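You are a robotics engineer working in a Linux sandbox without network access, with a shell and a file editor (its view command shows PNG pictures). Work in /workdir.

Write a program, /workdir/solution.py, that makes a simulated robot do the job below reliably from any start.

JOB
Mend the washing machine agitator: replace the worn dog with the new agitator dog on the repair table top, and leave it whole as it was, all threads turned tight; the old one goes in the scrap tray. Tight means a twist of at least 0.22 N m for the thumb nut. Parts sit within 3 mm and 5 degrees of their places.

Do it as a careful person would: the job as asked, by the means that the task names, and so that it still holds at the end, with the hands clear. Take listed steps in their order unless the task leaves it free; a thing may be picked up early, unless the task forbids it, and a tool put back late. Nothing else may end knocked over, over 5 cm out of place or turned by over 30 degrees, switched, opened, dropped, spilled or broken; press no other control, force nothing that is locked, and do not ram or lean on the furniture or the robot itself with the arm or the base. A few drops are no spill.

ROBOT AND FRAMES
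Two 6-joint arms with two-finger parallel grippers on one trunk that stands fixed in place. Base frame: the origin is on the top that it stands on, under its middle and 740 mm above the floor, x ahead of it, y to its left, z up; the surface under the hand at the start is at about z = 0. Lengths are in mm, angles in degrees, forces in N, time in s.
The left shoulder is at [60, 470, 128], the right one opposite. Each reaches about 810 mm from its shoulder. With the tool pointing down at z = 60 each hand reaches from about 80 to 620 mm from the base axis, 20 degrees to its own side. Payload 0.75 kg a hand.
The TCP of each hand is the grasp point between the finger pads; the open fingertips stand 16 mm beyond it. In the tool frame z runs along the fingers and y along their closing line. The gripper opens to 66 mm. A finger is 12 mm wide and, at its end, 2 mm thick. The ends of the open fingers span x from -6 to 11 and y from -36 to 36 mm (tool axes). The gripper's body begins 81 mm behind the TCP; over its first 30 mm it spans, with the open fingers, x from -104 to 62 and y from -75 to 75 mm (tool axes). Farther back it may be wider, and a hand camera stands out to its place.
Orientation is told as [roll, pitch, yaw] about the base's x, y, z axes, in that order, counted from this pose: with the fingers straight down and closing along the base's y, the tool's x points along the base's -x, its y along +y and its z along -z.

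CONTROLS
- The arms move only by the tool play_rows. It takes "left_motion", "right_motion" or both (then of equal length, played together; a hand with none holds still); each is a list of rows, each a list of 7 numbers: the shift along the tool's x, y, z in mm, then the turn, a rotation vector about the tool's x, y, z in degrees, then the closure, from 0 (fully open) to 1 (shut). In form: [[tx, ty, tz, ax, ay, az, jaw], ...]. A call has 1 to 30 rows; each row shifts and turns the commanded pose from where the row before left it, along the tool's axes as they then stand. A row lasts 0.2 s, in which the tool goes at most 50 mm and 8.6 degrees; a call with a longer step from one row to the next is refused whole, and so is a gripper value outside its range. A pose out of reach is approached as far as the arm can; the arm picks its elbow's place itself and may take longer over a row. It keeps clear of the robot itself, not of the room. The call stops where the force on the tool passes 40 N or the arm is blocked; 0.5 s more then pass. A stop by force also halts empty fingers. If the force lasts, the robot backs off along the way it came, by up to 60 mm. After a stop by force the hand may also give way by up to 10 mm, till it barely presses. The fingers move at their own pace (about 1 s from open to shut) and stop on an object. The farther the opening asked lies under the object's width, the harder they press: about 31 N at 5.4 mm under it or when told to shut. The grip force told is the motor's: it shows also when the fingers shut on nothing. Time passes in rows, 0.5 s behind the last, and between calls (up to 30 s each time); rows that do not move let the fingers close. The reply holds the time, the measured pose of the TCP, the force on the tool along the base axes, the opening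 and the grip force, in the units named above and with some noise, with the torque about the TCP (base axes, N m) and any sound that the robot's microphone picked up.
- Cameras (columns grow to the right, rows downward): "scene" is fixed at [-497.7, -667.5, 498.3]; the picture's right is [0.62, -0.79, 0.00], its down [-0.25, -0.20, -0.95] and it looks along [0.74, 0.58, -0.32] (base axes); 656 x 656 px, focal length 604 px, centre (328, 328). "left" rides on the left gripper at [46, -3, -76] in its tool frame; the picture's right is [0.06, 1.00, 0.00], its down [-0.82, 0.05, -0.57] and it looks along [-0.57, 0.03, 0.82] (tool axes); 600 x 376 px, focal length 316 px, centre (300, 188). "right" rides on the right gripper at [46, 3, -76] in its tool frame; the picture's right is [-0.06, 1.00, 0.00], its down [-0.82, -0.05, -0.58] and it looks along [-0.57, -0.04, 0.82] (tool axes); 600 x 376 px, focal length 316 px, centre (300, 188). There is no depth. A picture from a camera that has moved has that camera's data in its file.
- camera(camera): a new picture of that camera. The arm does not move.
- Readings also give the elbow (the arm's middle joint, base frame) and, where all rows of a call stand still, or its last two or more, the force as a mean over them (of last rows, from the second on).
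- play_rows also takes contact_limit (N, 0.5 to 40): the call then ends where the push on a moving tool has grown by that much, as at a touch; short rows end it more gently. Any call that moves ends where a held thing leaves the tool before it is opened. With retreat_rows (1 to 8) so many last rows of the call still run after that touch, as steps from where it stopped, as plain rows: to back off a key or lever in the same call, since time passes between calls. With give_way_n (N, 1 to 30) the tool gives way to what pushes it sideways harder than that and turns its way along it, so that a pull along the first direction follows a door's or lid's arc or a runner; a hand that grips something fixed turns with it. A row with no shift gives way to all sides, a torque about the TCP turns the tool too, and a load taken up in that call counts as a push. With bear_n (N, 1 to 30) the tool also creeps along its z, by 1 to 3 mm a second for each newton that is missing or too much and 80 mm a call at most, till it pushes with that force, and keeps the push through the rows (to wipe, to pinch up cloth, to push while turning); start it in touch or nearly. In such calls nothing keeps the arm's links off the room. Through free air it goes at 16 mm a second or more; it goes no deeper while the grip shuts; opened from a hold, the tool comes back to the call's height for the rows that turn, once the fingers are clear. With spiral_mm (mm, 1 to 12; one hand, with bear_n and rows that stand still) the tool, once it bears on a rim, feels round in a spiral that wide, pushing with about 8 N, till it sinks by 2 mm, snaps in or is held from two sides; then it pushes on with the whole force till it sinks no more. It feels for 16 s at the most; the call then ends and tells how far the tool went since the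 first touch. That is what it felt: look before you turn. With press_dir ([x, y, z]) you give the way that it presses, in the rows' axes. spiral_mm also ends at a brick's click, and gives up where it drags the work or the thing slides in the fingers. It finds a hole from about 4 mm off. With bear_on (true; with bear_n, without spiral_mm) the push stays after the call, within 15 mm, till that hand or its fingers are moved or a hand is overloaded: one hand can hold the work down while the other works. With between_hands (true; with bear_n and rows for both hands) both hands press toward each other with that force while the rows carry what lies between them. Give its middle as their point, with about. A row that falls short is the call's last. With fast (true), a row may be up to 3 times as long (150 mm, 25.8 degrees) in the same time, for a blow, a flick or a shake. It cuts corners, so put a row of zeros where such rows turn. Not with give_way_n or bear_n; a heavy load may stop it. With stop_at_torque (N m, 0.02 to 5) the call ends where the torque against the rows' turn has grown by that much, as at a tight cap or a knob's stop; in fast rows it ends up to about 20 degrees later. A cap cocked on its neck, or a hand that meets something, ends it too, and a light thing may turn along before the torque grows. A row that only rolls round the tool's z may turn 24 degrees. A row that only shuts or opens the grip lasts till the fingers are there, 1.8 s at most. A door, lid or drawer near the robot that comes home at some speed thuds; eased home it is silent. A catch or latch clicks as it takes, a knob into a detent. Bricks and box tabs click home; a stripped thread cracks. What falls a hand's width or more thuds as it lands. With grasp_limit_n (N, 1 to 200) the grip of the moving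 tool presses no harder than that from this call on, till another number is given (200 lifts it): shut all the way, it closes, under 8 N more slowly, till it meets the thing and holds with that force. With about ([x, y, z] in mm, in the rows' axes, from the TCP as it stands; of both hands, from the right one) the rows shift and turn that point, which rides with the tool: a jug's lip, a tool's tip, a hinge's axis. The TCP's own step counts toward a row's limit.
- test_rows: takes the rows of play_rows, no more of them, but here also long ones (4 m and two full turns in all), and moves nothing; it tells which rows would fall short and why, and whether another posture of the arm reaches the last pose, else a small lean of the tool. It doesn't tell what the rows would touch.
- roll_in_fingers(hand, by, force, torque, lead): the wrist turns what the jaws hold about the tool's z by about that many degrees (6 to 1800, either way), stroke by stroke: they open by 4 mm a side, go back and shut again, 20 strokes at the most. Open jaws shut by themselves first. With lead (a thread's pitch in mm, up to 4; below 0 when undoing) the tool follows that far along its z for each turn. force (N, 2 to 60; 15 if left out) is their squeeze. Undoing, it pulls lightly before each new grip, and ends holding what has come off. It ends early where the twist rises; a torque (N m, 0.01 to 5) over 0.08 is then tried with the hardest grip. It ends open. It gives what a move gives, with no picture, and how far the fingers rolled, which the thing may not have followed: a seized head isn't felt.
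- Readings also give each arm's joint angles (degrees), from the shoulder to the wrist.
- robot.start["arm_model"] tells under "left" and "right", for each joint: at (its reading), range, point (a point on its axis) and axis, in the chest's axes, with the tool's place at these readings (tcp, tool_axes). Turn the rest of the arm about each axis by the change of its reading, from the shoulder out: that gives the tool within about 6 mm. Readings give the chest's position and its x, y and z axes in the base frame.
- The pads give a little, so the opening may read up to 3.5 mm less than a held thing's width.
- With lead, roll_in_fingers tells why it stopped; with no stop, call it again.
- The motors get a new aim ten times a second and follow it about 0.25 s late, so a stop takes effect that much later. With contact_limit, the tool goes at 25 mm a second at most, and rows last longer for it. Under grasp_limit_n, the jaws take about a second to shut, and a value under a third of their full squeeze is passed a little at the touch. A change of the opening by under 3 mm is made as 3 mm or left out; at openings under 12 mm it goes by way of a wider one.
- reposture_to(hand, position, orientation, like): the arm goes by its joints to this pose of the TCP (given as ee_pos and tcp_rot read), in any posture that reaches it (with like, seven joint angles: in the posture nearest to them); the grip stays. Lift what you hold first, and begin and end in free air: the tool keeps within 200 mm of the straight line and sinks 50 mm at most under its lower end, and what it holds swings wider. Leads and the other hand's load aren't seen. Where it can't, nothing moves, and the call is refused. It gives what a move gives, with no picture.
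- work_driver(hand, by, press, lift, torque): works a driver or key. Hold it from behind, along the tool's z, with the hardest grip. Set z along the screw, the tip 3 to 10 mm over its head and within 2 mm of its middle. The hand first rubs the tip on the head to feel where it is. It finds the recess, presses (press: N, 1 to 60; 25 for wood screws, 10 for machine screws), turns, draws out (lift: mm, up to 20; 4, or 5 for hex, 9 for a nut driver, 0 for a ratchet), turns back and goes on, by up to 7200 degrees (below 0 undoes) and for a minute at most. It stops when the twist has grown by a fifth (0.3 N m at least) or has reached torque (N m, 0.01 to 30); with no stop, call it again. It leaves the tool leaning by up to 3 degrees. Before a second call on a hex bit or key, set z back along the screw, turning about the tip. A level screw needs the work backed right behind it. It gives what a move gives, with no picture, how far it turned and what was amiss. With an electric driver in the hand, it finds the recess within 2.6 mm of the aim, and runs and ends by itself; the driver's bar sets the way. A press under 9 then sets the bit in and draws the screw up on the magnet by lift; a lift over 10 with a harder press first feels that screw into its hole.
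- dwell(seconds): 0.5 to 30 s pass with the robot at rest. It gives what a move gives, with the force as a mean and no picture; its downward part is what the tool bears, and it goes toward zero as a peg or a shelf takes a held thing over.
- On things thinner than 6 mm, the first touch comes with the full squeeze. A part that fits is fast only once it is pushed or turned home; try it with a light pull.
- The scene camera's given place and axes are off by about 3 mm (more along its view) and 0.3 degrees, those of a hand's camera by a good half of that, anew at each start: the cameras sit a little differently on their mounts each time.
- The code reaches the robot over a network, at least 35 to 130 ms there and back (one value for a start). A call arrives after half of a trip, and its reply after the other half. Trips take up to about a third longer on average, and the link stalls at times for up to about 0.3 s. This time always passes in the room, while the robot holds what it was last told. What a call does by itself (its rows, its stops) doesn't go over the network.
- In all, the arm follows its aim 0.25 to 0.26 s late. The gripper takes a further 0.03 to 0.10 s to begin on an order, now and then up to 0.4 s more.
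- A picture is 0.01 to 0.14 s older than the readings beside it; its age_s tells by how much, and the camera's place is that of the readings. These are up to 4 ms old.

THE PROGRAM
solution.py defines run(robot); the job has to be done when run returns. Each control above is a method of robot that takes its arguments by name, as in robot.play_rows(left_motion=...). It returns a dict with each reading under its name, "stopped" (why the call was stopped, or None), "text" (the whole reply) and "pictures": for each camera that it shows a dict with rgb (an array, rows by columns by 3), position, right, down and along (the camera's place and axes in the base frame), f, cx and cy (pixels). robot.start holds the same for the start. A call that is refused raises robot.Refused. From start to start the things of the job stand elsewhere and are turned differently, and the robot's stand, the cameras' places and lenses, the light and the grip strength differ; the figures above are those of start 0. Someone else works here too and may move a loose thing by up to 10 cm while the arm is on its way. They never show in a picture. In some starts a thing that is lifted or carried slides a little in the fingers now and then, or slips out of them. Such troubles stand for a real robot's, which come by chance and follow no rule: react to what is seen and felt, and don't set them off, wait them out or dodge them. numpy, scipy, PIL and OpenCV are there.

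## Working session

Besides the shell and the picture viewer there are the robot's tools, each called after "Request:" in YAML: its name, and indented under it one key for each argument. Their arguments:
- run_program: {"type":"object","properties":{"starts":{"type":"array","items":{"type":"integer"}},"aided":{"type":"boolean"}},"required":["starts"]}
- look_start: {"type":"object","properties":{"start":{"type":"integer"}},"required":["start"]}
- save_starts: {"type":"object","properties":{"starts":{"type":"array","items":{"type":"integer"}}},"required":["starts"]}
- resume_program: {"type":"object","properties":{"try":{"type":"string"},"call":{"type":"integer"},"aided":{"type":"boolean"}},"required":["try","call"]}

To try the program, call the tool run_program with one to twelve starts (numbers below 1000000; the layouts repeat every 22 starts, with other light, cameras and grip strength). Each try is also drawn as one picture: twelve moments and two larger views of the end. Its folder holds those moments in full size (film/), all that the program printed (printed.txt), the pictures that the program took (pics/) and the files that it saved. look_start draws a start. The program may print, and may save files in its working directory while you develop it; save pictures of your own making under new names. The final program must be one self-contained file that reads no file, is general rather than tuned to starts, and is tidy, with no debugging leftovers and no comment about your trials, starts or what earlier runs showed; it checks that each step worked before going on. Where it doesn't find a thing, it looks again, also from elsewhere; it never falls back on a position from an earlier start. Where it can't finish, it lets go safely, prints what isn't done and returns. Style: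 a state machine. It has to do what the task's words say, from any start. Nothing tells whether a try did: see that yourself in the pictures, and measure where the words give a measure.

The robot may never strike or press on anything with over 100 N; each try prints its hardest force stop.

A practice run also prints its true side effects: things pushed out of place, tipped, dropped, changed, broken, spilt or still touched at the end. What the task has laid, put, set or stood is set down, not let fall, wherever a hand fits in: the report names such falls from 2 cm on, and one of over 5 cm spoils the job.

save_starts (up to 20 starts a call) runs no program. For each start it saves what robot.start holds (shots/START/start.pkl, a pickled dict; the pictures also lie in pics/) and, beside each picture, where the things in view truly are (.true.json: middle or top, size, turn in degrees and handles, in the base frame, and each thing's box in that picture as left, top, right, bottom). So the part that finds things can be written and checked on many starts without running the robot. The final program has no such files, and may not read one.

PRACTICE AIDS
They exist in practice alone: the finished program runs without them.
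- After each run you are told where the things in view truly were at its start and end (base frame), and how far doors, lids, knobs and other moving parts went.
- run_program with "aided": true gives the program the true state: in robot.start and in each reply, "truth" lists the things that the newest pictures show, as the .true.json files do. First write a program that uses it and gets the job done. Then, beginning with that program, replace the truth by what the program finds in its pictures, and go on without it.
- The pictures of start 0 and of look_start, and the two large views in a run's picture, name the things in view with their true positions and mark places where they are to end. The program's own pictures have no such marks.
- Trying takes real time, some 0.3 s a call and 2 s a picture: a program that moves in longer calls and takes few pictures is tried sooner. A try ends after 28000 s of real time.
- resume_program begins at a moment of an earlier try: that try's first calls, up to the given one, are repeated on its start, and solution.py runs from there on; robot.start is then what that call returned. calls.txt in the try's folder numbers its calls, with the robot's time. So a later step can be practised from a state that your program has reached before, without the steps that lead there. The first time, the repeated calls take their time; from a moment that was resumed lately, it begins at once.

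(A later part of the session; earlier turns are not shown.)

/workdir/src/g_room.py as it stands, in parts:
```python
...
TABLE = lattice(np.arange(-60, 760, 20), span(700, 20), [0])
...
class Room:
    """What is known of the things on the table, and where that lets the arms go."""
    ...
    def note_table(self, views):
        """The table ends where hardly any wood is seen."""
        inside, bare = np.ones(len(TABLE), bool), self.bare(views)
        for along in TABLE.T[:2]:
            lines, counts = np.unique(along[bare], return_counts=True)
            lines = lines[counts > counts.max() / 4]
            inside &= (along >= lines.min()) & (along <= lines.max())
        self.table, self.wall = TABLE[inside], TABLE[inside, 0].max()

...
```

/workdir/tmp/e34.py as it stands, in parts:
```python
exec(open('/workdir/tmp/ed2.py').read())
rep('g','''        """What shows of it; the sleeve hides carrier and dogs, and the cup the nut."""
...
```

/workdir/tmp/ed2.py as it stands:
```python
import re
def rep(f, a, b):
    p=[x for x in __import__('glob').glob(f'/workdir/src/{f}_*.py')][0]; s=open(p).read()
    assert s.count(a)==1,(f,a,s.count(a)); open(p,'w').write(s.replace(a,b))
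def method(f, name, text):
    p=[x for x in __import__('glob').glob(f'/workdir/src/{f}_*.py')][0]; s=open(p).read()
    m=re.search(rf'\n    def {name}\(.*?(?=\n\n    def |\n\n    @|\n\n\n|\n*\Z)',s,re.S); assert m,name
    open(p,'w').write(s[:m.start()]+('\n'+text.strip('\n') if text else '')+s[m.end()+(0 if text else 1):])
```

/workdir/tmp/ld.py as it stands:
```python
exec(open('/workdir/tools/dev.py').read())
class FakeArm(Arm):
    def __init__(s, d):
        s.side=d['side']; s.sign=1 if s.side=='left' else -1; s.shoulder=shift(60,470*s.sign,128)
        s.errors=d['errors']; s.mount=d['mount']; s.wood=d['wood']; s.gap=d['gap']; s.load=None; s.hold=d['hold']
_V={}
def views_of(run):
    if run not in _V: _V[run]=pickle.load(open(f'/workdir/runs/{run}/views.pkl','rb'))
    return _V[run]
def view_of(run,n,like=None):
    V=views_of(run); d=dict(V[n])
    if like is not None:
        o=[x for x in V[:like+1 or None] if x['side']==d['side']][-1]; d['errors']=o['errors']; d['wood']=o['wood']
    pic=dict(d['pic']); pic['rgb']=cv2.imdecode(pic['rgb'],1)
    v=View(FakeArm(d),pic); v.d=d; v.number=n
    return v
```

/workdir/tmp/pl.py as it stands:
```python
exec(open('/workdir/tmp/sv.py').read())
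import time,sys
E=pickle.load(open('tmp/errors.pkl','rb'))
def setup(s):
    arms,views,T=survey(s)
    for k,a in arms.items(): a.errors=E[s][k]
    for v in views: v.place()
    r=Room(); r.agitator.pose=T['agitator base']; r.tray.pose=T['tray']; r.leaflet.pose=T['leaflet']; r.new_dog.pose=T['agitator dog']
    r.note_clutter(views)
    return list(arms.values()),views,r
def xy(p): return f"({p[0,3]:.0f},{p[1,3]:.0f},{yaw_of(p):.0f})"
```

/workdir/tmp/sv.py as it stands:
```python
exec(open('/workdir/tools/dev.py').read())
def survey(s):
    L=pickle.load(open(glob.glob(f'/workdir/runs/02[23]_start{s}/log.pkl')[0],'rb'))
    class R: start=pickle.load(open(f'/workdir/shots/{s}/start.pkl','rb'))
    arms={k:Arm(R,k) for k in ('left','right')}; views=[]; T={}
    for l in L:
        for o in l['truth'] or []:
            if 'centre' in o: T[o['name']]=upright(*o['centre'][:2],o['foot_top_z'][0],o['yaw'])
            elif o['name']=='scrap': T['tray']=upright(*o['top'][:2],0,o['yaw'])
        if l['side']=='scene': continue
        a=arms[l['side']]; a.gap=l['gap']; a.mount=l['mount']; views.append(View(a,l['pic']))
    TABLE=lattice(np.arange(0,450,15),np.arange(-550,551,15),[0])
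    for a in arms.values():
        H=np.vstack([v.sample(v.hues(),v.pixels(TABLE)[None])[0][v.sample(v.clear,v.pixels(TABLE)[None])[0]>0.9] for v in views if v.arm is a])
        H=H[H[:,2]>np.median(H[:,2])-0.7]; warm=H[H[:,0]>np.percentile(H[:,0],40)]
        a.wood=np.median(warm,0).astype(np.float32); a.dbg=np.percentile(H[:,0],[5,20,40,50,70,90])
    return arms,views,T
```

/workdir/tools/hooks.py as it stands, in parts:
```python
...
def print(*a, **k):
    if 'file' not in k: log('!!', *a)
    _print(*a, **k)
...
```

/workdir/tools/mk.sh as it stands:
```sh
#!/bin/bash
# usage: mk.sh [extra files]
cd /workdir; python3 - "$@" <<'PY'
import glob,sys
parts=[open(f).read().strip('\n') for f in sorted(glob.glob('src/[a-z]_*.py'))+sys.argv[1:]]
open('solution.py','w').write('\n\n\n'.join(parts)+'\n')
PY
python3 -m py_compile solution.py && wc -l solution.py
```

```bash
cd /workdir; sed -i 's/    r.note_clutter(views)/    r.note_table(views); r.note_clutter(views)/' tmp/pl.py; cat > tmp/w3.py <<'E'
exec(open('/workdir/tmp/ld.py').read())
for run in sorted(glob.glob('/workdir/runs/029_*')+glob.glob('/workdir/runs/030_*')):
    run=run.split('/')[-1]; R=Room(); R.note_table([view_of(run,n,like=12) for n in range(12)]); print(run[9:],R.wall,R.table.min(0)[:2],R.table.max(0)[1],end=' | '); _V.clear()
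E
python3 tmp/w3.py; tools/mk.sh tools/hooks.py
```

```text
1836 solution.py
Traceback (most recent call last):
  File "/workdir/tmp/w3.py", line 3, in <module>
    run=run.split('/')[-1]; R=Room(); R.note_table([view_of(run,n,like=12) for n in range(12)]); print(run[9:],R.wall,R.table.min(0)[:2],R.table.max(0)[1],end=' | '); _V.clear()
                                      ~~~~~~~~~~~~^^^^^^^^^^^^^^^^^^^^^^^^^^^^^^^^^^^^^^^^^^^^^
  File "/workdir/src/g_room.py", line 109, in note_table
    inside, bare = np.ones(len(TABLE), bool), self.bare(views)
                                              ~~~~~~~~~^^^^^^^
  File "/workdir/src/g_room.py", line 105, in bare
    return np.max([view.sample(view.tone(WOOD), view.pixels(TABLE)[None])[0] for view in views], 0) > 0.1
                               ~~~~~~~~~^^^^^^
  File "/workdir/src/d_vision.py", line 70, in tone
    warm, red, light = np.moveaxis(self.hues() - self.arm.wood, -1, 0)
                                   ~~~~~~~~~~~~^~~~~~~~~~~~~~~
TypeError: unsupported operand type(s) for -: 'float' and 'NoneType'
```

```bash
cd /workdir; sed -i 's/like=12/like=17/' tmp/w3.py; python3 tmp/w3.py
```

```text
0 640.0 [ -60. -700.] 640.0 | 10 640.0 [ -40. -540.] 700.0 | 13 640.0 [ -60. -700.] 660.0 | 17 640.0 [ -60. -540.] 700.0 | 2 600.0 [ -60. -700.] 540.0 | 21 600.0 [ -40. -700.] 580.0 | 6 640.0 [ -60. -700.] 700.0 | 9 640.0 [ -60. -700.] 640.0 | Traceback (most recent call last):
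  File "/workdir/tmp/w3.py", line 3, in <module>
    run=run.split('/')[-1]; R=Room(); R.note_table([view_of(run,n,like=17) for n in range(12)]); print(run[9:],R.wall,R.table.min(0)[:2],R.table.max(0)[1],end=' | '); _V.clear()
                                      ~~~~~~~~~~~~^^^^^^^^^^^^^^^^^^^^^^^^^^^^^^^^^^^^^^^^^^^^^
  File "/workdir/src/g_room.py", line 109, in note_table
    inside, bare = np.ones(len(TABLE), bool), self.bare(views)
                                              ~~~~~~~~~^^^^^^^
  File "/workdir/src/g_room.py", line 105, in bare
    return np.max([view.sample(view.tone(WOOD), view.pixels(TABLE)[None])[0] for view in views], 0) > 0.1
                               ~~~~~~~~~^^^^^^
  File "/workdir/src/d_vision.py", line 70, in tone
    warm, red, light = np.moveaxis(self.hues() - self.arm.wood, -1, 0)
                                   ~~~~~~~~~~~~^~~~~~~~~~~~~~~
TypeError: unsupported operand type(s) for -: 'float' and 'NoneType'
```

```bash
cd /workdir; sed -i 's/like=17/like=26/' tmp/w3.py; python3 tmp/w3.py; python3 - <<'E'
exec(open('/workdir/tmp/ed2.py').read())
rep('g',"TABLE[inside], TABLE[inside, 0].max()","TABLE[inside], TABLE[inside, 0].max() - 10")
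E
tools/mk.sh tools/hooks.py
```

```text
0 640.0 [ -60. -700.] 640.0 | 10 640.0 [ -60. -540.] 700.0 | 13 660.0 [ -40. -700.] 660.0 | 17 640.0 [ -60. -540.] 700.0 | 2 580.0 [ -60. -700.] 540.0 | 21 600.0 [ -40. -700.] 580.0 | 6 640.0 [ -60. -700.] 700.0 | 9 640.0 [ -60. -700.] 640.0 | 1 640.0 [ -60. -560.] 700.0 | 11 640.0 [ -40. -540.] 700.0 | 12 640.0 [ -60. -700.] 700.0 | 14 600.0 [ -60. -580.] 700.0 | 15 640.0 [ -60. -700.] 640.0 | 16 640.0 [ -60. -540.] 700.0 | 18 640.0 [ -60. -700.] 660.0 | 3 640.0 [ -60. -540.] 700.0 | 4 640.0 [ -40. -700.] 600.0 | 5 640.0 [ -60. -700.] 540.0 | 7 640.0 [ -60. -540.] 700.0 | 8 660.0 [ -60. -560.] 700.0 | 1836 solution.py
```

Request:
run_program:
  starts: [0,1,2,4,14,15,18,19,20,34,43,35]
  aided: true

```text
start 0: the program ran to its end; ended at 1211 s after 810 calls; force stops 0; side effects: none; picture: runs/033_start0/film.png
truly, at the start (base frame, mm): agitator base middle [199.0, -99.0, 105.0], turned -104.0 degrees; thrust ring middle [199.0, -99.0, 57.0], turned -104.0 degrees; agitator dog middle [39.0, -170.0, 11.0], turned 13.0 degrees; auger sleeve middle [199.0, -99.0, 108.0], turned -104.0 degrees; retainer plate middle [199.0, -99.0, 166.0], turned -104.0 degrees; softener cup middle [199.0, -99.0, 198.0], turned -104.0 degrees; scrap top [191.0, 164.0, 4.0], turned -56.0 degrees; leaflet middle [507.0, -301.0, 133.0], turned -91.0 degrees; washer parts box middle [530.0, 420.0, 40.0], turned -78.0 degrees
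truly, at the end (base frame, mm): agitator base middle [201.0, -99.0, 105.0], turned -106.0 degrees; thrust ring middle [201.0, -99.0, 57.0], turned -107.0 degrees; auger sleeve middle [201.0, -100.0, 108.0], turned -106.0 degrees; retainer plate middle [201.0, -99.0, 166.0], turned -107.0 degrees; softener cup middle [201.0, -99.0, 198.0], turned -104.0 degrees; worn dog middle [186.0, 170.0, 15.0], turned -117.0 degrees; scrap top [191.0, 164.0, 4.0], turned -56.0 degrees; leaflet middle [507.0, -301.0, 133.0], turned -91.0 degrees; washer parts box middle [530.0, 420.0, 40.0], turned -78.0 degrees
While trying to screw the nut tight: the nut is not where it was.
The agitator is mended.

start 1: the program ran to its end; ended at 1118 s after 789 calls; force stops 0; side effects: none; picture: runs/033_start1/film.png
truly, at the start (base frame, mm): agitator base middle [142.0, 231.0, 105.0], turned -90.0 degrees; thrust ring middle [142.0, 231.0, 57.0], turned -90.0 degrees; auger sleeve middle [142.0, 231.0, 108.0], turned -90.0 degrees; retainer plate middle [142.0, 231.0, 166.0], turned -90.0 degrees; softener cup middle [142.0, 231.0, 198.0], turned -90.0 degrees; scrap top [253.0, 484.0, 4.0], turned -64.0 degrees; scrap tray middle [253.0, 484.0, 11.0], turned -64.0 degrees; leaflet middle [411.0, -129.0, 133.0], turned -75.0 degrees
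truly, at the end (base frame, mm): agitator base middle [141.0, 230.0, 105.0], turned -89.0 degrees; thrust ring middle [141.0, 231.0, 57.0], turned -89.0 degrees; auger sleeve middle [140.0, 230.0, 108.0], turned -89.0 degrees; retainer plate middle [141.0, 230.0, 166.0], turned -90.0 degrees; softener cup middle [141.0, 230.0, 198.0], turned -84.0 degrees; worn dog middle [248.0, 481.0, 15.0], turned 177.0 degrees; scrap top [253.0, 484.0, 4.0], turned -64.0 degrees; scrap tray middle [253.0, 484.0, 11.0], turned -64.0 degrees
While trying to take off the cup: the cup has left the fingers.
While trying to put on the retainer: the retainer stops the open fingers.
The agitator is mended.

start 2: the program ran to its end; ended at 1002 s after 708 calls; force stops 0; side effects: none; picture: runs/033_start2/film.png
truly, at the start (base frame, mm): agitator base middle [86.0, -255.0, 105.0], turned -90.0 degrees; thrust ring middle [86.0, -255.0, 57.0], turned -90.0 degrees; agitator dog middle [237.0, -472.0, 11.0], turned 92.0 degrees; auger sleeve middle [86.0, -255.0, 108.0], turned -90.0 degrees; retainer plate middle [86.0, -255.0, 166.0], turned -90.0 degrees; softener cup middle [86.0, -255.0, 198.0], turned -90.0 degrees; scrap top [129.0, 3.0, 4.0], turned -93.0 degrees; leaflet middle [395.0, -541.0, 133.0], turned -80.0 degrees; washer parts box middle [480.0, 320.0, 40.0], turned -78.0 degrees
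truly, at the end (base frame, mm): agitator base middle [180.0, -268.0, 105.0], turned -91.0 degrees; thrust ring middle [181.0, -267.0, 57.0], turned -91.0 degrees; auger sleeve middle [181.0, -267.0, 108.0], turned -92.0 degrees; retainer plate middle [180.0, -268.0, 165.0], turned -92.0 degrees; softener cup middle [180.0, -268.0, 198.0], turned -94.0 degrees; worn dog middle [128.0, 1.0, 15.0], turned -152.0 degrees; scrap top [129.0, 3.0, 4.0], turned -93.0 degrees; leaflet middle [395.0, -541.0, 133.0], turned -80.0 degrees; washer parts box middle [480.0, 320.0, 40.0], turned -78.0 degrees
While trying to take off the sleeve: the sleeve has left the fingers.
While trying to slide the agitator back: no hand can slide the agitator.
While trying to slide the agitator back: no hand can slide the agitator.
While trying to slide the agitator back: no hand can slide the agitator.
While trying to slide the agitator back: no hand can slide the agitator.
While trying to slide the agitator back: no hand can slide the agitator.
While trying to slide the agitator back: no hand can slide the agitator.
Not done: slide the agitator back.

start 4: the program ran to its end; ended at 1076 s after 797 calls; force stops 0; side effects: none; picture: runs/033_start4/film.png
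truly, at the start (base frame, mm): agitator base middle [131.0, -230.0, 105.0], turned -128.0 degrees; thrust ring middle [131.0, -230.0, 57.0], turned -128.0 degrees; auger sleeve middle [131.0, -230.0, 108.0], turned -128.0 degrees; retainer plate middle [131.0, -230.0, 166.0], turned -128.0 degrees; softener cup middle [131.0, -230.0, 198.0], turned -128.0 degrees; scrap top [146.0, 127.0, 4.0], turned -123.0 degrees; leaflet middle [441.0, -528.0, 133.0], turned -92.0 degrees; washer parts box middle [530.0, 320.0, 40.0], turned -78.0 degrees
truly, at the end (base frame, mm): agitator base middle [130.0, -230.0, 105.0], turned -129.0 degrees; thrust ring middle [129.0, -229.0, 57.0], turned -130.0 degrees; auger sleeve middle [129.0, -230.0, 108.0], turned -133.0 degrees; retainer plate middle [130.0, -230.0, 165.0], turned -134.0 degrees; softener cup middle [130.0, -230.0, 198.0], turned -129.0 degrees; worn dog middle [146.0, 127.0, 15.0], turned 117.0 degrees; scrap top [146.0, 127.0, 4.0], turned -123.0 degrees; leaflet middle [441.0, -528.0, 133.0], turned -92.0 degrees
While trying to put the worn dog in the scrap tray: the worn dog is not where it was.
The agitator is mended.

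start 14: the program ran to its end; ended at 1072 s after 771 calls; force stops 0; side effects: none; picture: runs/033_start14/film.png
truly, at the start (base frame, mm): agitator base middle [91.0, 212.0, 105.0], turned -125.0 degrees; thrust ring middle [91.0, 212.0, 57.0], turned -125.0 degrees; agitator dog middle [161.0, -62.0, 11.0], turned -134.0 degrees; auger sleeve middle [91.0, 212.0, 108.0], turned -125.0 degrees; retainer plate middle [91.0, 212.0, 166.0], turned -125.0 degrees; softener cup middle [91.0, 212.0, 198.0], turned -125.0 degrees; scrap top [229.0, 458.0, 4.0], turned -96.0 degrees; leaflet middle [362.0, -219.0, 133.0], turned -104.0 degrees; scrap tray middle [229.0, 458.0, 11.0], turned -96.0 degrees
truly, at the end (base frame, mm): agitator base middle [92.0, 213.0, 105.0], turned -127.0 degrees; thrust ring middle [92.0, 212.0, 57.0], turned -127.0 degrees; auger sleeve middle [92.0, 213.0, 108.0], turned -128.0 degrees; retainer plate middle [92.0, 213.0, 165.0], turned -128.0 degrees; softener cup middle [92.0, 213.0, 198.0], turned -123.0 degrees; worn dog middle [224.0, 460.0, 15.0], turned 144.0 degrees; scrap top [229.0, 458.0, 4.0], turned -96.0 degrees; scrap tray middle [229.0, 458.0, 11.0], turned -96.0 degrees; leaflet middle [362.0, -219.0, 133.0], turned -104.0 degrees; washer parts box middle [480.0, 670.0, 40.0], turned -78.0 degrees
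While trying to press on the cup: the cup is not where it was.
The agitator is mended.

start 15: the program ran to its end; ended at 1111 s after 762 calls; force stops 0; side effects: none; picture: runs/033_start15/film.png
truly, at the start (base frame, mm): agitator base middle [216.0, -103.0, 105.0], turned -117.0 degrees; thrust ring middle [216.0, -103.0, 57.0], turned -117.0 degrees; agitator dog middle [240.0, -401.0, 11.0], turned 45.0 degrees; auger sleeve middle [216.0, -103.0, 108.0], turned -117.0 degrees; retainer plate middle [216.0, -103.0, 166.0], turned -117.0 degrees; softener cup middle [216.0, -103.0, 198.0], turned -117.0 degrees; scrap top [166.0, 227.0, 4.0], turned -113.0 degrees; leaflet middle [390.0, -488.0, 133.0], turned -95.0 degrees; washer parts box middle [530.0, 420.0, 40.0], turned -78.0 degrees; scrap tray middle [166.0, 227.0, 11.0], turned -113.0 degrees
truly, at the end (base frame, mm): agitator base middle [217.0, -102.0, 105.0], turned -116.0 degrees; thrust ring middle [217.0, -102.0, 57.0], turned -117.0 degrees; auger sleeve middle [217.0, -102.0, 108.0], turned -116.0 degrees; retainer plate middle [217.0, -102.0, 165.0], turned -116.0 degrees; softener cup middle [217.0, -102.0, 198.0], turned -117.0 degrees; worn dog middle [165.0, 225.0, 15.0], turned -143.0 degrees; scrap top [166.0, 227.0, 4.0], turned -113.0 degrees; leaflet middle [390.0, -488.0, 133.0], turned -95.0 degrees; washer parts box middle [530.0, 420.0, 40.0], turned -78.0 degrees; scrap tray middle [166.0, 227.0, 11.0], turned -113.0 degrees
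While trying to take off the sleeve: there is no clear way for the right arm.
While trying to take off the sleeve: there is no clear way for the right arm.
While trying to take off the sleeve: there is no clear way for the right arm.
The agitator is mended.

start 18: the program ran to its end; ended at 723 s after 495 calls; force stops 0; side effects: none; picture: runs/033_start18/film.png
truly, at the start (base frame, mm): agitator base middle [211.0, -142.0, 105.0], turned -57.0 degrees; thrust ring middle [211.0, -142.0, 57.0], turned -57.0 degrees; agitator dog middle [19.0, -205.0, 11.0], turned 105.0 degrees; auger sleeve middle [211.0, -142.0, 108.0], turned -57.0 degrees; retainer plate middle [211.0, -142.0, 166.0], turned -57.0 degrees; softener cup middle [211.0, -142.0, 198.0], turned -57.0 degrees; scrap top [299.0, 141.0, 4.0], turned -84.0 degrees; leaflet middle [525.0, -411.0, 133.0], turned -87.0 degrees; washer parts box middle [530.0, 420.0, 40.0], turned -78.0 degrees
truly, at the end (base frame, mm): agitator base middle [262.0, -202.0, 105.0], turned -57.0 degrees; thrust ring middle [262.0, -201.0, 58.0], turned -56.0 degrees; dog carrier middle [261.0, -202.0, 113.0], turned -54.0 degrees; agitator dog middle [278.0, -224.0, 123.0], turned -54.0 degrees; agitator dog middle [284.0, -186.0, 123.0], turned 37.0 degrees; agitator dog middle [245.0, -179.0, 123.0], turned 126.0 degrees; agitator dog middle [19.0, -205.0, 11.0], turned 105.0 degrees; auger sleeve middle [296.0, -426.0, 48.0], turned -116.0 degrees; retainer plate middle [275.0, -596.0, 10.0], turned -86.0 degrees; thumb nut middle [166.0, -335.0, 9.0], turned -172.0 degrees; softener cup middle [439.0, -97.0, 37.0], turned -56.0 degrees; worn dog middle [298.0, 141.0, 15.0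], turned -144.0 degrees; scrap top [299.0, 141.0, 4.0], turned -84.0 degrees; leaflet middle [525.0, -411.0, 133.0], turned -87.0 degrees
While trying to put the worn dog in the scrap tray: the worn dog was missed by the fingers.
While trying to put the worn dog in the scrap tray: the worn dog was missed by the fingers.
While trying to put the worn dog in the scrap tray: the worn dog was missed by the fingers.
While trying to set in the new dog: no hand can bring the new dog to its place.
While trying to set in the new dog: no hand can bring the new dog to its place.
While trying to set in the new dog: no hand can bring the new dog to its place.
While trying to set in the new dog: no hand can bring the new dog to its place.
While trying to set in the new dog: no hand can bring the new dog to its place.
While trying to set in the new dog: no hand can bring the new dog to its place.
Not done: set in the new dog; put on the sleeve; put on the retainer; screw the nut tight; press on the cup; slide the agitator back.

start 19: the program ran to its end; ended at 1035 s after 731 calls; force stops 0; side effects: none; picture: runs/033_start19/film.png
truly, at the start (base frame, mm): agitator base middle [194.0, -45.0, 105.0], turned -94.0 degrees; thrust ring middle [194.0, -45.0, 57.0], turned -94.0 degrees; agitator dog middle [209.0, -341.0, 11.0], turned 10.0 degrees; auger sleeve middle [194.0, -45.0, 108.0], turned -94.0 degrees; retainer plate middle [194.0, -45.0, 166.0], turned -94.0 degrees; softener cup middle [194.0, -45.0, 198.0], turned -94.0 degrees; scrap top [154.0, 279.0, 4.0], turned -119.0 degrees; leaflet middle [482.0, -334.0, 133.0], turned -102.0 degrees; washer parts box middle [530.0, 420.0, 40.0], turned -78.0 degrees; scrap tray middle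 [154.0, 279.0, 11.0], turned -119.0 degrees
truly, at the end (base frame, mm): agitator base middle [195.0, -44.0, 105.0], turned -95.0 degrees; thrust ring middle [194.0, -44.0, 57.0], turned -95.0 degrees; auger sleeve middle [195.0, -43.0, 108.0], turned -104.0 degrees; retainer plate middle [195.0, -44.0, 166.0], turned -102.0 degrees; softener cup middle [195.0, -44.0, 198.0], turned -99.0 degrees; worn dog middle [155.0, 281.0, 15.0], turned -58.0 degrees; scrap top [154.0, 279.0, 4.0], turned -119.0 degrees; leaflet middle [482.0, -334.0, 133.0], turned -102.0 degrees; scrap tray middle [154.0, 279.0, 11.0], turned -119.0 degrees; washer parts box middle [530.0, 420.0, 40.0], turned -78.0 degrees
The agitator is mended.

start 20: the program ran to its end; ended at 955 s after 681 calls; force stops 0; side effects: none; picture: runs/033_start20/film.png
truly, at the start (base frame, mm): agitator base middle [152.0, 211.0, 105.0], turned -109.0 degrees; thrust ring middle [152.0, 211.0, 57.0], turned -109.0 degrees; agitator dog middle [279.0, -5.0, 11.0], turned -3.0 degrees; auger sleeve middle [152.0, 211.0, 108.0], turned -109.0 degrees; retainer plate middle [152.0, 211.0, 166.0], turned -109.0 degrees; softener cup middle [152.0, 211.0, 198.0], turned -109.0 degrees; scrap top [264.0, 472.0, 4.0], turned -110.0 degrees; scrap tray middle [264.0, 472.0, 11.0], turned -110.0 degrees; leaflet middle [446.0, 10.0, 133.0], turned -80.0 degrees
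truly, at the end (base frame, mm): agitator base middle [153.0, 211.0, 105.0], turned -110.0 degrees; thrust ring middle [153.0, 211.0, 57.0], turned -110.0 degrees; auger sleeve middle [153.0, 212.0, 108.0], turned -111.0 degrees; retainer plate middle [153.0, 212.0, 166.0], turned -111.0 degrees; softener cup middle [153.0, 211.0, 198.0], turned -107.0 degrees; worn dog middle [261.0, 472.0, 15.0], turned -170.0 degrees; scrap top [264.0, 472.0, 4.0], turned -110.0 degrees; scrap tray middle [264.0, 472.0, 11.0], turned -110.0 degrees
The agitator is mended.

start 34: the program ran to its end; ended at 1069 s after 781 calls; force stops 0; side effects: none; picture: runs/033_start34/film.png
truly, at the start (base frame, mm): agitator base middle [195.0, 7.0, 105.0], turned -106.0 degrees; thrust ring middle [195.0, 7.0, 57.0], turned -106.0 degrees; agitator dog middle [235.0, -280.0, 11.0], turned 149.0 degrees; auger sleeve middle [195.0, 7.0, 108.0], turned -106.0 degrees; retainer plate middle [195.0, 7.0, 166.0], turned -106.0 degrees; softener cup middle [195.0, 7.0, 198.0], turned -106.0 degrees; scrap top [313.0, 289.0, 4.0], turned -83.0 degrees; scrap tray middle [313.0, 289.0, 11.0], turned -83.0 degrees; leaflet middle [448.0, -371.0, 133.0], turned -91.0 degrees
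truly, at the end (base frame, mm): agitator base middle [193.0, 6.0, 105.0], turned -105.0 degrees; thrust ring middle [193.0, 5.0, 57.0], turned -106.0 degrees; auger sleeve middle [193.0, 6.0, 108.0], turned -106.0 degrees; retainer plate middle [193.0, 5.0, 165.0], turned -105.0 degrees; softener cup middle [193.0, 6.0, 198.0], turned -105.0 degrees; worn dog middle [313.0, 291.0, 15.0], turned 127.0 degrees; scrap top [314.0, 289.0, 4.0], turned -83.0 degrees; leaflet middle [448.0, -371.0, 133.0], turned -91.0 degrees; scrap tray middle [314.0, 289.0, 11.0], turned -83.0 degrees
The agitator is mended.

start 43: the program ran to its end; ended at 1040 s after 728 calls; force stops 0; side effects: none; picture: runs/033_start43/film.png
truly, at the start (base frame, mm): agitator base middle [36.0, -238.0, 105.0], turned -86.0 degrees; thrust ring middle [36.0, -238.0, 57.0], turned -86.0 degrees; agitator dog middle [224.0, -323.0, 11.0], turned -166.0 degrees; auger sleeve middle [36.0, -238.0, 108.0], turned -86.0 degrees; retainer plate middle [36.0, -238.0, 166.0], turned -86.0 degrees; softener cup middle [36.0, -238.0, 198.0], turned -86.0 degrees; scrap top [230.0, 105.0, 4.0], turned -101.0 degrees; leaflet middle [435.0, -354.0, 133.0], turned -88.0 degrees; washer parts box middle [480.0, 370.0, 40.0], turned -78.0 degrees
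truly, at the end (base frame, mm): agitator base middle [35.0, -240.0, 105.0], turned -87.0 degrees; thrust ring middle [35.0, -240.0, 57.0], turned -87.0 degrees; auger sleeve middle [35.0, -240.0, 108.0], turned -87.0 degrees; retainer plate middle [35.0, -240.0, 166.0], turned -87.0 degrees; softener cup middle [35.0, -240.0, 198.0], turned -86.0 degrees; worn dog middle [231.0, 105.0, 15.0], turned 140.0 degrees; scrap top [230.0, 105.0, 4.0], turned -101.0 degrees; leaflet middle [435.0, -354.0, 133.0], turned -88.0 degrees; washer parts box middle [480.0, 370.0, 40.0], turned -78.0 degrees
The agitator is mended.

start 35: the program ran to its end; ended at 1021 s after 683 calls; force stops 0; side effects: none; picture: runs/033_start35/film.png
truly, at the start (base frame, mm): agitator base middle [131.0, -220.0, 105.0], turned -118.0 degrees; thrust ring middle [131.0, -220.0, 57.0], turned -118.0 degrees; agitator dog middle [240.0, -414.0, 11.0], turned -165.0 degrees; auger sleeve middle [131.0, -220.0, 108.0], turned -118.0 degrees; retainer plate middle [131.0, -220.0, 166.0], turned -118.0 degrees; softener cup middle [131.0, -220.0, 198.0], turned -118.0 degrees; scrap top [251.0, 28.0, 4.0], turned -64.0 degrees; leaflet middle [412.0, -406.0, 133.0], turned -85.0 degrees; washer parts box middle [530.0, 320.0, 40.0], turned -78.0 degrees
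truly, at the end (base frame, mm): agitator base middle [130.0, -221.0, 105.0], turned -119.0 degrees; thrust ring middle [129.0, -221.0, 57.0], turned -119.0 degrees; agitator dog middle [105.0, -209.0, 123.0], turned 153.0 degrees; auger sleeve middle [129.0, -221.0, 108.0], turned -119.0 degrees; retainer plate middle [130.0, -222.0, 166.0], turned -120.0 degrees; softener cup middle [130.0, -221.0, 198.0], turned -118.0 degrees; worn dog middle [251.0, 28.0, 15.0], turned 145.0 degrees; scrap top [251.0, 28.0, 4.0], turned -64.0 degrees; leaflet middle [412.0, -406.0, 133.0], turned -85.0 degrees
The agitator is mended.
```

```bash
cd /workdir; ls; ls runs | tail -20; wc -l src/*.py; cat tmp/l.sh; cat tools/mk.sh
```

```text
__pycache__
pics
runs
shots
solution.py
src
start0
tmp
tools
030_start18
030_start3
030_start4
030_start5
030_start7
030_start8
031_start0
032_start0
033_start0
033_start1
033_start14
033_start15
033_start18
033_start19
033_start2
033_start20
033_start34
033_start35
033_start4
033_start43
  116 src/a_geometry.py
   43 src/b_kinematics.py
  142 src/c_shapes.py
  191 src/d_vision.py
  202 src/e_arm.py
   57 src/f_calibration.py
  366 src/g_room.py
  154 src/h_scout.py
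  216 src/i_fitter.py
  213 src/j_job.py
 1700 total
#!/bin/bash
# l.sh run pattern before after [filter]
grep -v "${5:-zzzz}" /workdir/runs/$1/out.txt | grep -m1 -B$3 -A$4 -- "$2" | sed -E 's/ t[0-9]+ r[0-9]+\]/]/; s/ +/ /g; s/,0\.0\)/)/g; s/all\[[0-9.]*\]//' | cut -c1-170
#!/bin/bash
# usage: mk.sh [extra files]
cd /workdir; python3 - "$@" <<'PY'
import glob,sys
parts=[open(f).read().strip('\n') for f in sorted(glob.glob('src/[a-z]_*.py'))+sys.argv[1:]]
open('solution.py','w').write('\n\n\n'.join(parts)+'\n')
PY
python3 -m py_compile solution.py && wc -l solution.py
```

```bash
cd /workdir; cat src/a_geometry.py src/b_kinematics.py src/c_shapes.py
```

```text
"""Replace the worn dog of a washing machine agitator.

The arms calibrate themselves on the agitator, slide it to where a hand can work straight down on it, take it
apart, change the dog, put it together and slide it back. Lengths are in mm and angles in degrees.
"""
import collections
import contextlib
import copy
import enum
import functools
import itertools
import re

import cv2
import numpy as np
from scipy.optimize import least_squares
from scipy.spatial import cKDTree
from scipy.spatial.transform import Rotation

inv, norm = np.linalg.inv, np.linalg.norm


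class Failure(Exception):
    """The job cannot go on."""


class Blocked(Failure):
    """An arm cannot get where it is to go."""


class Lost(Failure):
    """A thing is not where it should be."""

    def __init__(self, thing, trouble):
        super().__init__(f'the {thing.name} {trouble}')
        self.thing = thing


# ---------------------------------------------------------------- poses (4 x 4 matrices, or stacks of them)

def shift(x=0., y=0., z=0.):
    place = np.stack(np.broadcast_arrays(x, y, z), -1)
    pose = np.zeros(place.shape[:-1] + (4, 4)) + np.eye(4)
    pose[..., :3, 3] = place
    return pose


def turn(axis, angle):
    angle, i, j = np.radians(angle), (axis + 1) % 3, (axis + 2) % 3
    pose = np.zeros(np.shape(angle) + (4, 4)) + np.eye(4)
    pose[..., i, i] = pose[..., j, j] = np.cos(angle)
    pose[..., j, i], pose[..., i, j] = np.sin(angle), -np.sin(angle)
    return pose


def twist(step):
    """The pose made of a shift and a rotation vector."""
    step = np.array(step, float)
    pose = shift(step[..., 0], step[..., 1], step[..., 2])
    pose[..., :3, :3] = Rotation.from_rotvec(step[..., 3:], degrees=True).as_matrix()
    return pose


def untwist(pose):
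    return np.concatenate([pose[..., :3, 3], Rotation.from_matrix(pose[..., :3, :3]).as_rotvec(degrees=True)], -1)


def nudge(pose, step):
    """The pose shifted along the base axes and turned about its own origin."""
    moved = twist(step) @ pose
    moved[..., :3, 3] = pose[:3, 3] + np.asarray(step)[..., :3]
    return moved


def offset(pose, origin):
    """The step that nudges origin onto pose."""
    return np.concatenate([(pose - origin)[..., :3, 3], untwist(pose @ inv(origin))[..., 3:]], -1)


def carry(pose, points):
    return np.asarray(points) @ np.swapaxes(pose[..., :3, :3], -1, -2) + pose[..., None, :3, 3]


def upright(x, y, z=0., yaw=0.):
    return shift(x, y, z) @ turn(2, yaw)


def yaw_of(pose):
    return np.degrees(np.arctan2(-pose[..., 0, 1], pose[..., 1, 1]))


def tilt_of(pose):
    return np.degrees(np.arccos(np.clip(pose[..., 2, 2], -1, 1)))


def apart(pose, other):
    return norm(pose[..., :2, 3] - other[..., :2, 3], axis=-1)


def lattice(*axes):
    """All combinations of the values on the axes, one to a row."""
    return np.stack(np.meshgrid(*axes, indexing='ij'), -1).reshape(-1, len(axes)).astype(float)


def span(reach, step):
    return np.arange(-int(reach / step), int(reach / step) + 1) * step


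def spread(rows, count):
    """At most count of the rows, evenly picked."""
    return rows[np.linspace(0, len(rows) - 1, min(len(rows), count)).astype(int)]


def shifts(across, step, up=0., rise=1.):
    """A grid of steps without a turn."""
    return lattice(span(across, step), span(across, step), span(up, rise), [0], [0], [0])
# ---------------------------------------------------------------- arm kinematics, counted from the shoulder

UPPER_ARM, FOREARM, HAND = np.array([59.5, 0, 300]), 300., 199.7
DOWN = np.diag([-1., 1, -1, 1])


def links(joints):
    """The poses of elbow, wrist and tool."""
    q = np.moveaxis(np.asarray(joints), -1, 0)
    elbow = turn(2, q[0]) @ turn(1, q[1]) @ shift(*UPPER_ARM) @ turn(1, q[2])
    wrist = elbow @ shift(z=FOREARM) @ turn(2, q[3]) @ turn(1, q[4])
    return elbow, wrist, wrist @ turn(2, q[5]) @ shift(z=HAND)


def posture(tool):
    """The joint angles, elbow up, for a pose of the tool; not a number where it is out of reach."""
    wrist = tool[..., :3, 3] - HAND * tool[..., :3, 2]
    upper, reach = norm(UPPER_ARM), norm(wrist, axis=-1)
    slope = np.arctan2(np.hypot(wrist[..., 0], wrist[..., 1]), wrist[..., 2])
    with np.errstate(invalid='ignore'):
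        at_shoulder = np.arccos((upper ** 2 + reach ** 2 - FOREARM ** 2) / (2 * upper * reach))
        at_wrist = np.arccos((FOREARM ** 2 + reach ** 2 - upper ** 2) / (2 * FOREARM * reach))
    q1 = np.arctan2(wrist[..., 1], wrist[..., 0])
    q2 = slope - at_shoulder - np.arctan2(UPPER_ARM[0], UPPER_ARM[2])
    rest = turn(1, -np.degrees(slope + at_wrist)) @ turn(2, -np.degrees(q1)) @ tool
    q4 = np.arctan2(rest[..., 1, 2], rest[..., 0, 2])
    q5 = np.arccos(np.clip(rest[..., 2, 2], -1, 1))
    q6 = np.arctan2(rest[..., 2, 1], -rest[..., 2, 0])
    return np.degrees(np.stack([q1, q2, slope + at_wrist - q2, q4, q5, q6], -1))


def weight(joints):
    """The torque (N m) of the arm's own weight on each joint."""
    elbow, wrist, tool = links(joints)
    at_elbow, at_wrist = elbow[..., :3, 3], wrist[..., :3, 3]
    hand = 0.7 * ((tool @ [-8, 0, -105, 1])[..., :3] - at_wrist) + 5.64 * wrist[..., :3, 2]
    forearm = hand + 1.32 * (at_wrist - at_elbow)
    loads = [(elbow, 1, forearm + 2.14 * at_elbow), (elbow, 1, forearm), (elbow, 2, hand), (wrist, 1, hand),
             (tool, 2, hand)]
    torques = [9.81e-3 * np.cross(lever, link[..., :3, axis])[..., 2] for link, axis, lever in loads]
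    return np.stack([np.zeros_like(torques[0]), *torques], -1)


# ---------------------------------------------------------------- shapes of the parts

WOOD, PALE, SLATE, BLUE, RED, YELLOW, BROWN, STEEL = range(8)


class Shape:
    """What a camera sees of a thing: points on its edges (with their directions), points on its skin (with their
    colours), and the rings (inner and outer radius, bottom, top) and boxes that hide what lies behind them."""

    def __init__(self, edges=(), skin=(), rings=(), boxes=()):
        self.edges, self.skin = np.reshape(edges, (-1, 6)), np.reshape(skin, (-1, 4))
        self.rings, self.boxes = np.reshape(rings, (-1, 4)), list(boxes)

    def __add__(self, other):
        return Shape(np.r_[self.edges, other.edges], np.r_[self.skin, other.skin], np.r_[self.rings, other.rings],
                     self.boxes + other.boxes)

    def at(self, pose):
        """The shape moved within its assembly; rings stay on the axis."""
        edges = np.c_[carry(pose, self.edges[:, :3]), self.edges[:, 3:] @ pose[:3, :3].T]
        return Shape(edges, np.c_[carry(pose, self.skin[:, :3]), self.skin[:, 3]],
                     self.rings + np.array([0, 0, 1, 1]) * pose[2, 3],
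                     [(inward @ inv(pose), low, high) for inward, low, high in self.boxes])

    def hides(self, points, eye, skin=0.5):
        ray = eye - points + 1e-6
        hidden = np.zeros(len(points), bool)
        nearest = -(points[:, :2] * ray[:, :2]).sum(1) / (ray[:, :2] ** 2).sum(1)

        def radius(t):
            return norm(points[:, :2] + t[:, None] * ray[:, :2], axis=1)

        for inner, outer, bottom, top in self.rings:
            enter, leave = np.sort(np.clip(([[bottom + skin], [top - skin]] - points[:, 2]) / ray[:, 2], 0, 1), 0)
            hidden |= ((leave > enter) & (radius(np.clip(nearest, enter, leave)) < outer - skin)
                       & (np.maximum(radius(enter), radius(leave)) > inner + skin))
        for inward, low, high in self.boxes:
            ends = (np.array([low + skin, high - skin])[:, None] - carry(inward, points)) / (ray @ inward[:3, :3].T)
            hidden |= ends.max(0).min(1).clip(None, 1) > ends.min(0).max(1).clip(0)
        return hidden

    def distance(self, points):
        """How far the points lie outside the rings and boxes."""
        radius, z = np.hypot(points[..., 0], points[..., 1]), points[..., 2]
        gaps = [np.stack([radius - outer, z - top]) for _, outer, _, top in self.rings]
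        for inward, low, high in self.boxes:
            inside = carry(inward, points)
            gaps.append(np.moveaxis(np.maximum(low - inside, inside - high), -1, 0))
        return np.min([norm(gap.clip(0), axis=0) + gap.max(0).clip(None, 0) for gap in gaps], 0)

    def outline(self, eye):
        """The edges, with the lines along which the eye grazes the round sides."""
        edges, bearing = [self.edges], np.arctan2(eye[1], eye[0])
        for _, radius, bottom, top in self.rings:
            if top - bottom > 10 and norm(eye[:2]) > 1.2 * radius:
                for angle in bearing + np.array([-1, 1]) * np.arccos(radius / norm(eye[:2])):
                    x, y = radius * np.cos(angle), radius * np.sin(angle)
                    edges.append(lines((x, y, bottom), (x, y, top), step=3).edges)
        return np.vstack(edges)


def circle(radius, z, step=2.5):
    angle = np.linspace(0, 2 * np.pi, int(np.clip(2 * np.pi * radius / step, 16, 160)), endpoint=False)
    cos, sin = np.cos(angle), np.sin(angle)
    return np.c_[radius * cos, radius * sin, z + 0 * cos, -sin, cos, 0 * cos]


def lines(*corners, step=1.5):
    edges = []
    for start, end in zip(np.array(corners[:-1], float), np.array(corners[1:], float)):
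        length = norm(end - start)
        count = int(np.clip(round(length / step), 1, 20))
        edges += [[*(start + (end - start) * (i + 0.5) / count), *(end - start) / length] for i in range(count)]
    return Shape(edges)


def painted(tone, points):
    return Shape(skin=np.c_[points[:, :3], np.full(len(points), tone)])


def lathe(tone, rings, circles):
    """A round part: its solid rings, and the circles (radius, height) that show as edges."""
    skin = []
    for inner, outer, bottom, top in rings:
        rim = min(2., (outer - inner) / 2)
        skin += [circle(radius, top, 12) for radius in (inner + rim, outer - rim)]
        skin += [circle(outer, z, 12) for z in np.arange(bottom + 3, top - 2, 12)]
    return Shape(np.vstack([circle(*c) for c in circles]), rings=rings) + painted(tone, np.vstack(skin))


def block(x, y, bottom, top):
    """A solid box between the bounds on x and y."""
    return Shape(boxes=[(np.eye(4), np.array([x[0], y[0], bottom]), np.array([x[1], y[1], top]))])


def frame(x, y, z):
    """The edges of a level rectangle."""
    return lines(*[(x[i], y[j], z) for i, j in ((0, 0), (1, 0), (1, 1), (0, 1), (0, 0))])


def dog(tone, tooth):
    """Its three teeth point along x."""
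    teeth = [corner for y in (-9, -3, 3) for corner in ((5.7, y), (5.7 + tooth, y + 5))]
    skin = lattice(np.linspace(-6.9, 5.6, 5), np.linspace(-8.9, 8.9, 6), np.linspace(1, 21.9, 6))
    return sum([lines(*[(x, y, 22) for x, y in [(-7, -9), *teeth, (5.7, 9), (-7, 9), (-7, -9)]]),
                frame((-7, 5.7), (-9, 9), 0), block((5.7, 4.7 + tooth), (-9, 9), 7.5, 9.5),
                *[lines((x, y, 7.5), (x, y, 22), step=2.5) for x, y in teeth[1:]],
                *[lines((-7, y, 0), (-7, y, 22), step=2.5) for y in (-9, 9)]],
               block((-7, 5.7), (-9, 9), 0, 22) + painted(tone, skin))


def fourfold(shape):
    return sum((shape.at(turn(2, angle)) for angle in (90, 180, 270)), shape)


CUP = lathe(BLUE, [(38, 42, 0, 51.5), (0, 38, 20, 41.4), (0, 15.2, 41.4, 70), (0, 12, 70, 73)],
            [(42, 51.4), (38, 51.8), (15.2, 69.9), (12.1, 73), (15.2, 41.4), (42, 0)])
NUT = lathe(RED, [(4.2, 16.5, 0, 18)], [(16.4, 17.6), (4.2, 18), (16.5, 1)])
RETAINER = lathe(SLATE, [(4.4, 45, 0, 5.2), (32.9, 37.1, 5.2, 12), (4.4, 20.1, 5.2, 20)],
                 [(45, 5.2), (32.9, 12.7), (37.1, 11.2), (20.1, 20), (4.35, 20)])
SLEEVE = lathe(PALE, [(15.8, 24, 81, 96), (15.8, 45, 70, 80.5), (41, 45, 0, 70)],
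               [(24, 96), (15.8, 96), (43, 81.6), (45, 79.3), (45, 0)])
NEW_DOG, WORN_DOG = dog(YELLOW, 4.3), dog(BROWN, 1.3)
BASE = lathe(PALE, [(0, 110, 0, 6), (0, 47, 6, 55), (40, 48, 55, 60), (0, 40.4, 60, 107)],
             [(110, 6), (110, 0), (48, 60), (48, 55)])
STUD = Shape(rings=[(0, 5.5, 112, 156), (0, 4, 156, 189), (0, 3, 189, 210)])
DISC = lathe(SLATE, [(0, 38.4, 107, 112)], [(38.4, 112)])
POCKET = (lines((8, -9.9, 5.7), (-8, -9.9, 5.7), (-8, 9.9, 5.7), (8, 9.9, 5.7))
          + lines((8, -12.6, 5.7), (-10.7, -12.6, 5.7), (-10.7, 12.6, 5.7), (8, 12.6, 5.7))
          + frame((8, 10.4), (-10, 10), 4))
POCKETS = upright(0, 0, 112, np.arange(4) * 90) @ shift(27.35)
CARRIER = sum((NEW_DOG.at(pocket) for pocket in POCKETS[1:]), DISC + STUD + fourfold(POCKET.at(POCKETS[0])))
TRAY = (frame((-64.7, 64.7), (-49.7, 49.7), 21) + frame((-62, 62), (-47, 47), 21.5) + block((-58, 58), (-43, 43), 0, 3)
        + painted(STEEL, lattice(span(48, 12), span(33, 11), [4]))
        + painted(WOOD, np.vstack([lattice(span(60, 20), [-75, 75], [0]), lattice([-90, 90], span(40, 20), [0])])))
BOARD = (frame((-210, 210), (0, 295), 0) + block((-210, 210), (0, 295), -60, 0)
         + painted(PALE, lattice(span(195, 39), np.linspace(12, 280, 8), [0])))
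LEAFLET = (BOARD.at(shift(y=-96) @ turn(0, 64))
           + painted(WOOD, lattice(span(200, 40), [-112, -135], [0]))
           + painted(WOOD, lattice([-260, -230, 230, 260], [-90, -60, -30], [0])))
FIXTURES = [(Shape(rings=[(0, 48, 0, 75)]) + block((-22, 22), (-22, 22), 0, 900).at(shift(z=70) @ turn(1, -17)),
             shift()), *[(Shape(rings=[(0, 105, 0, 25), (0, 70, 0, 90)]), shift(60, y)) for y in (-470, 470)]]
```

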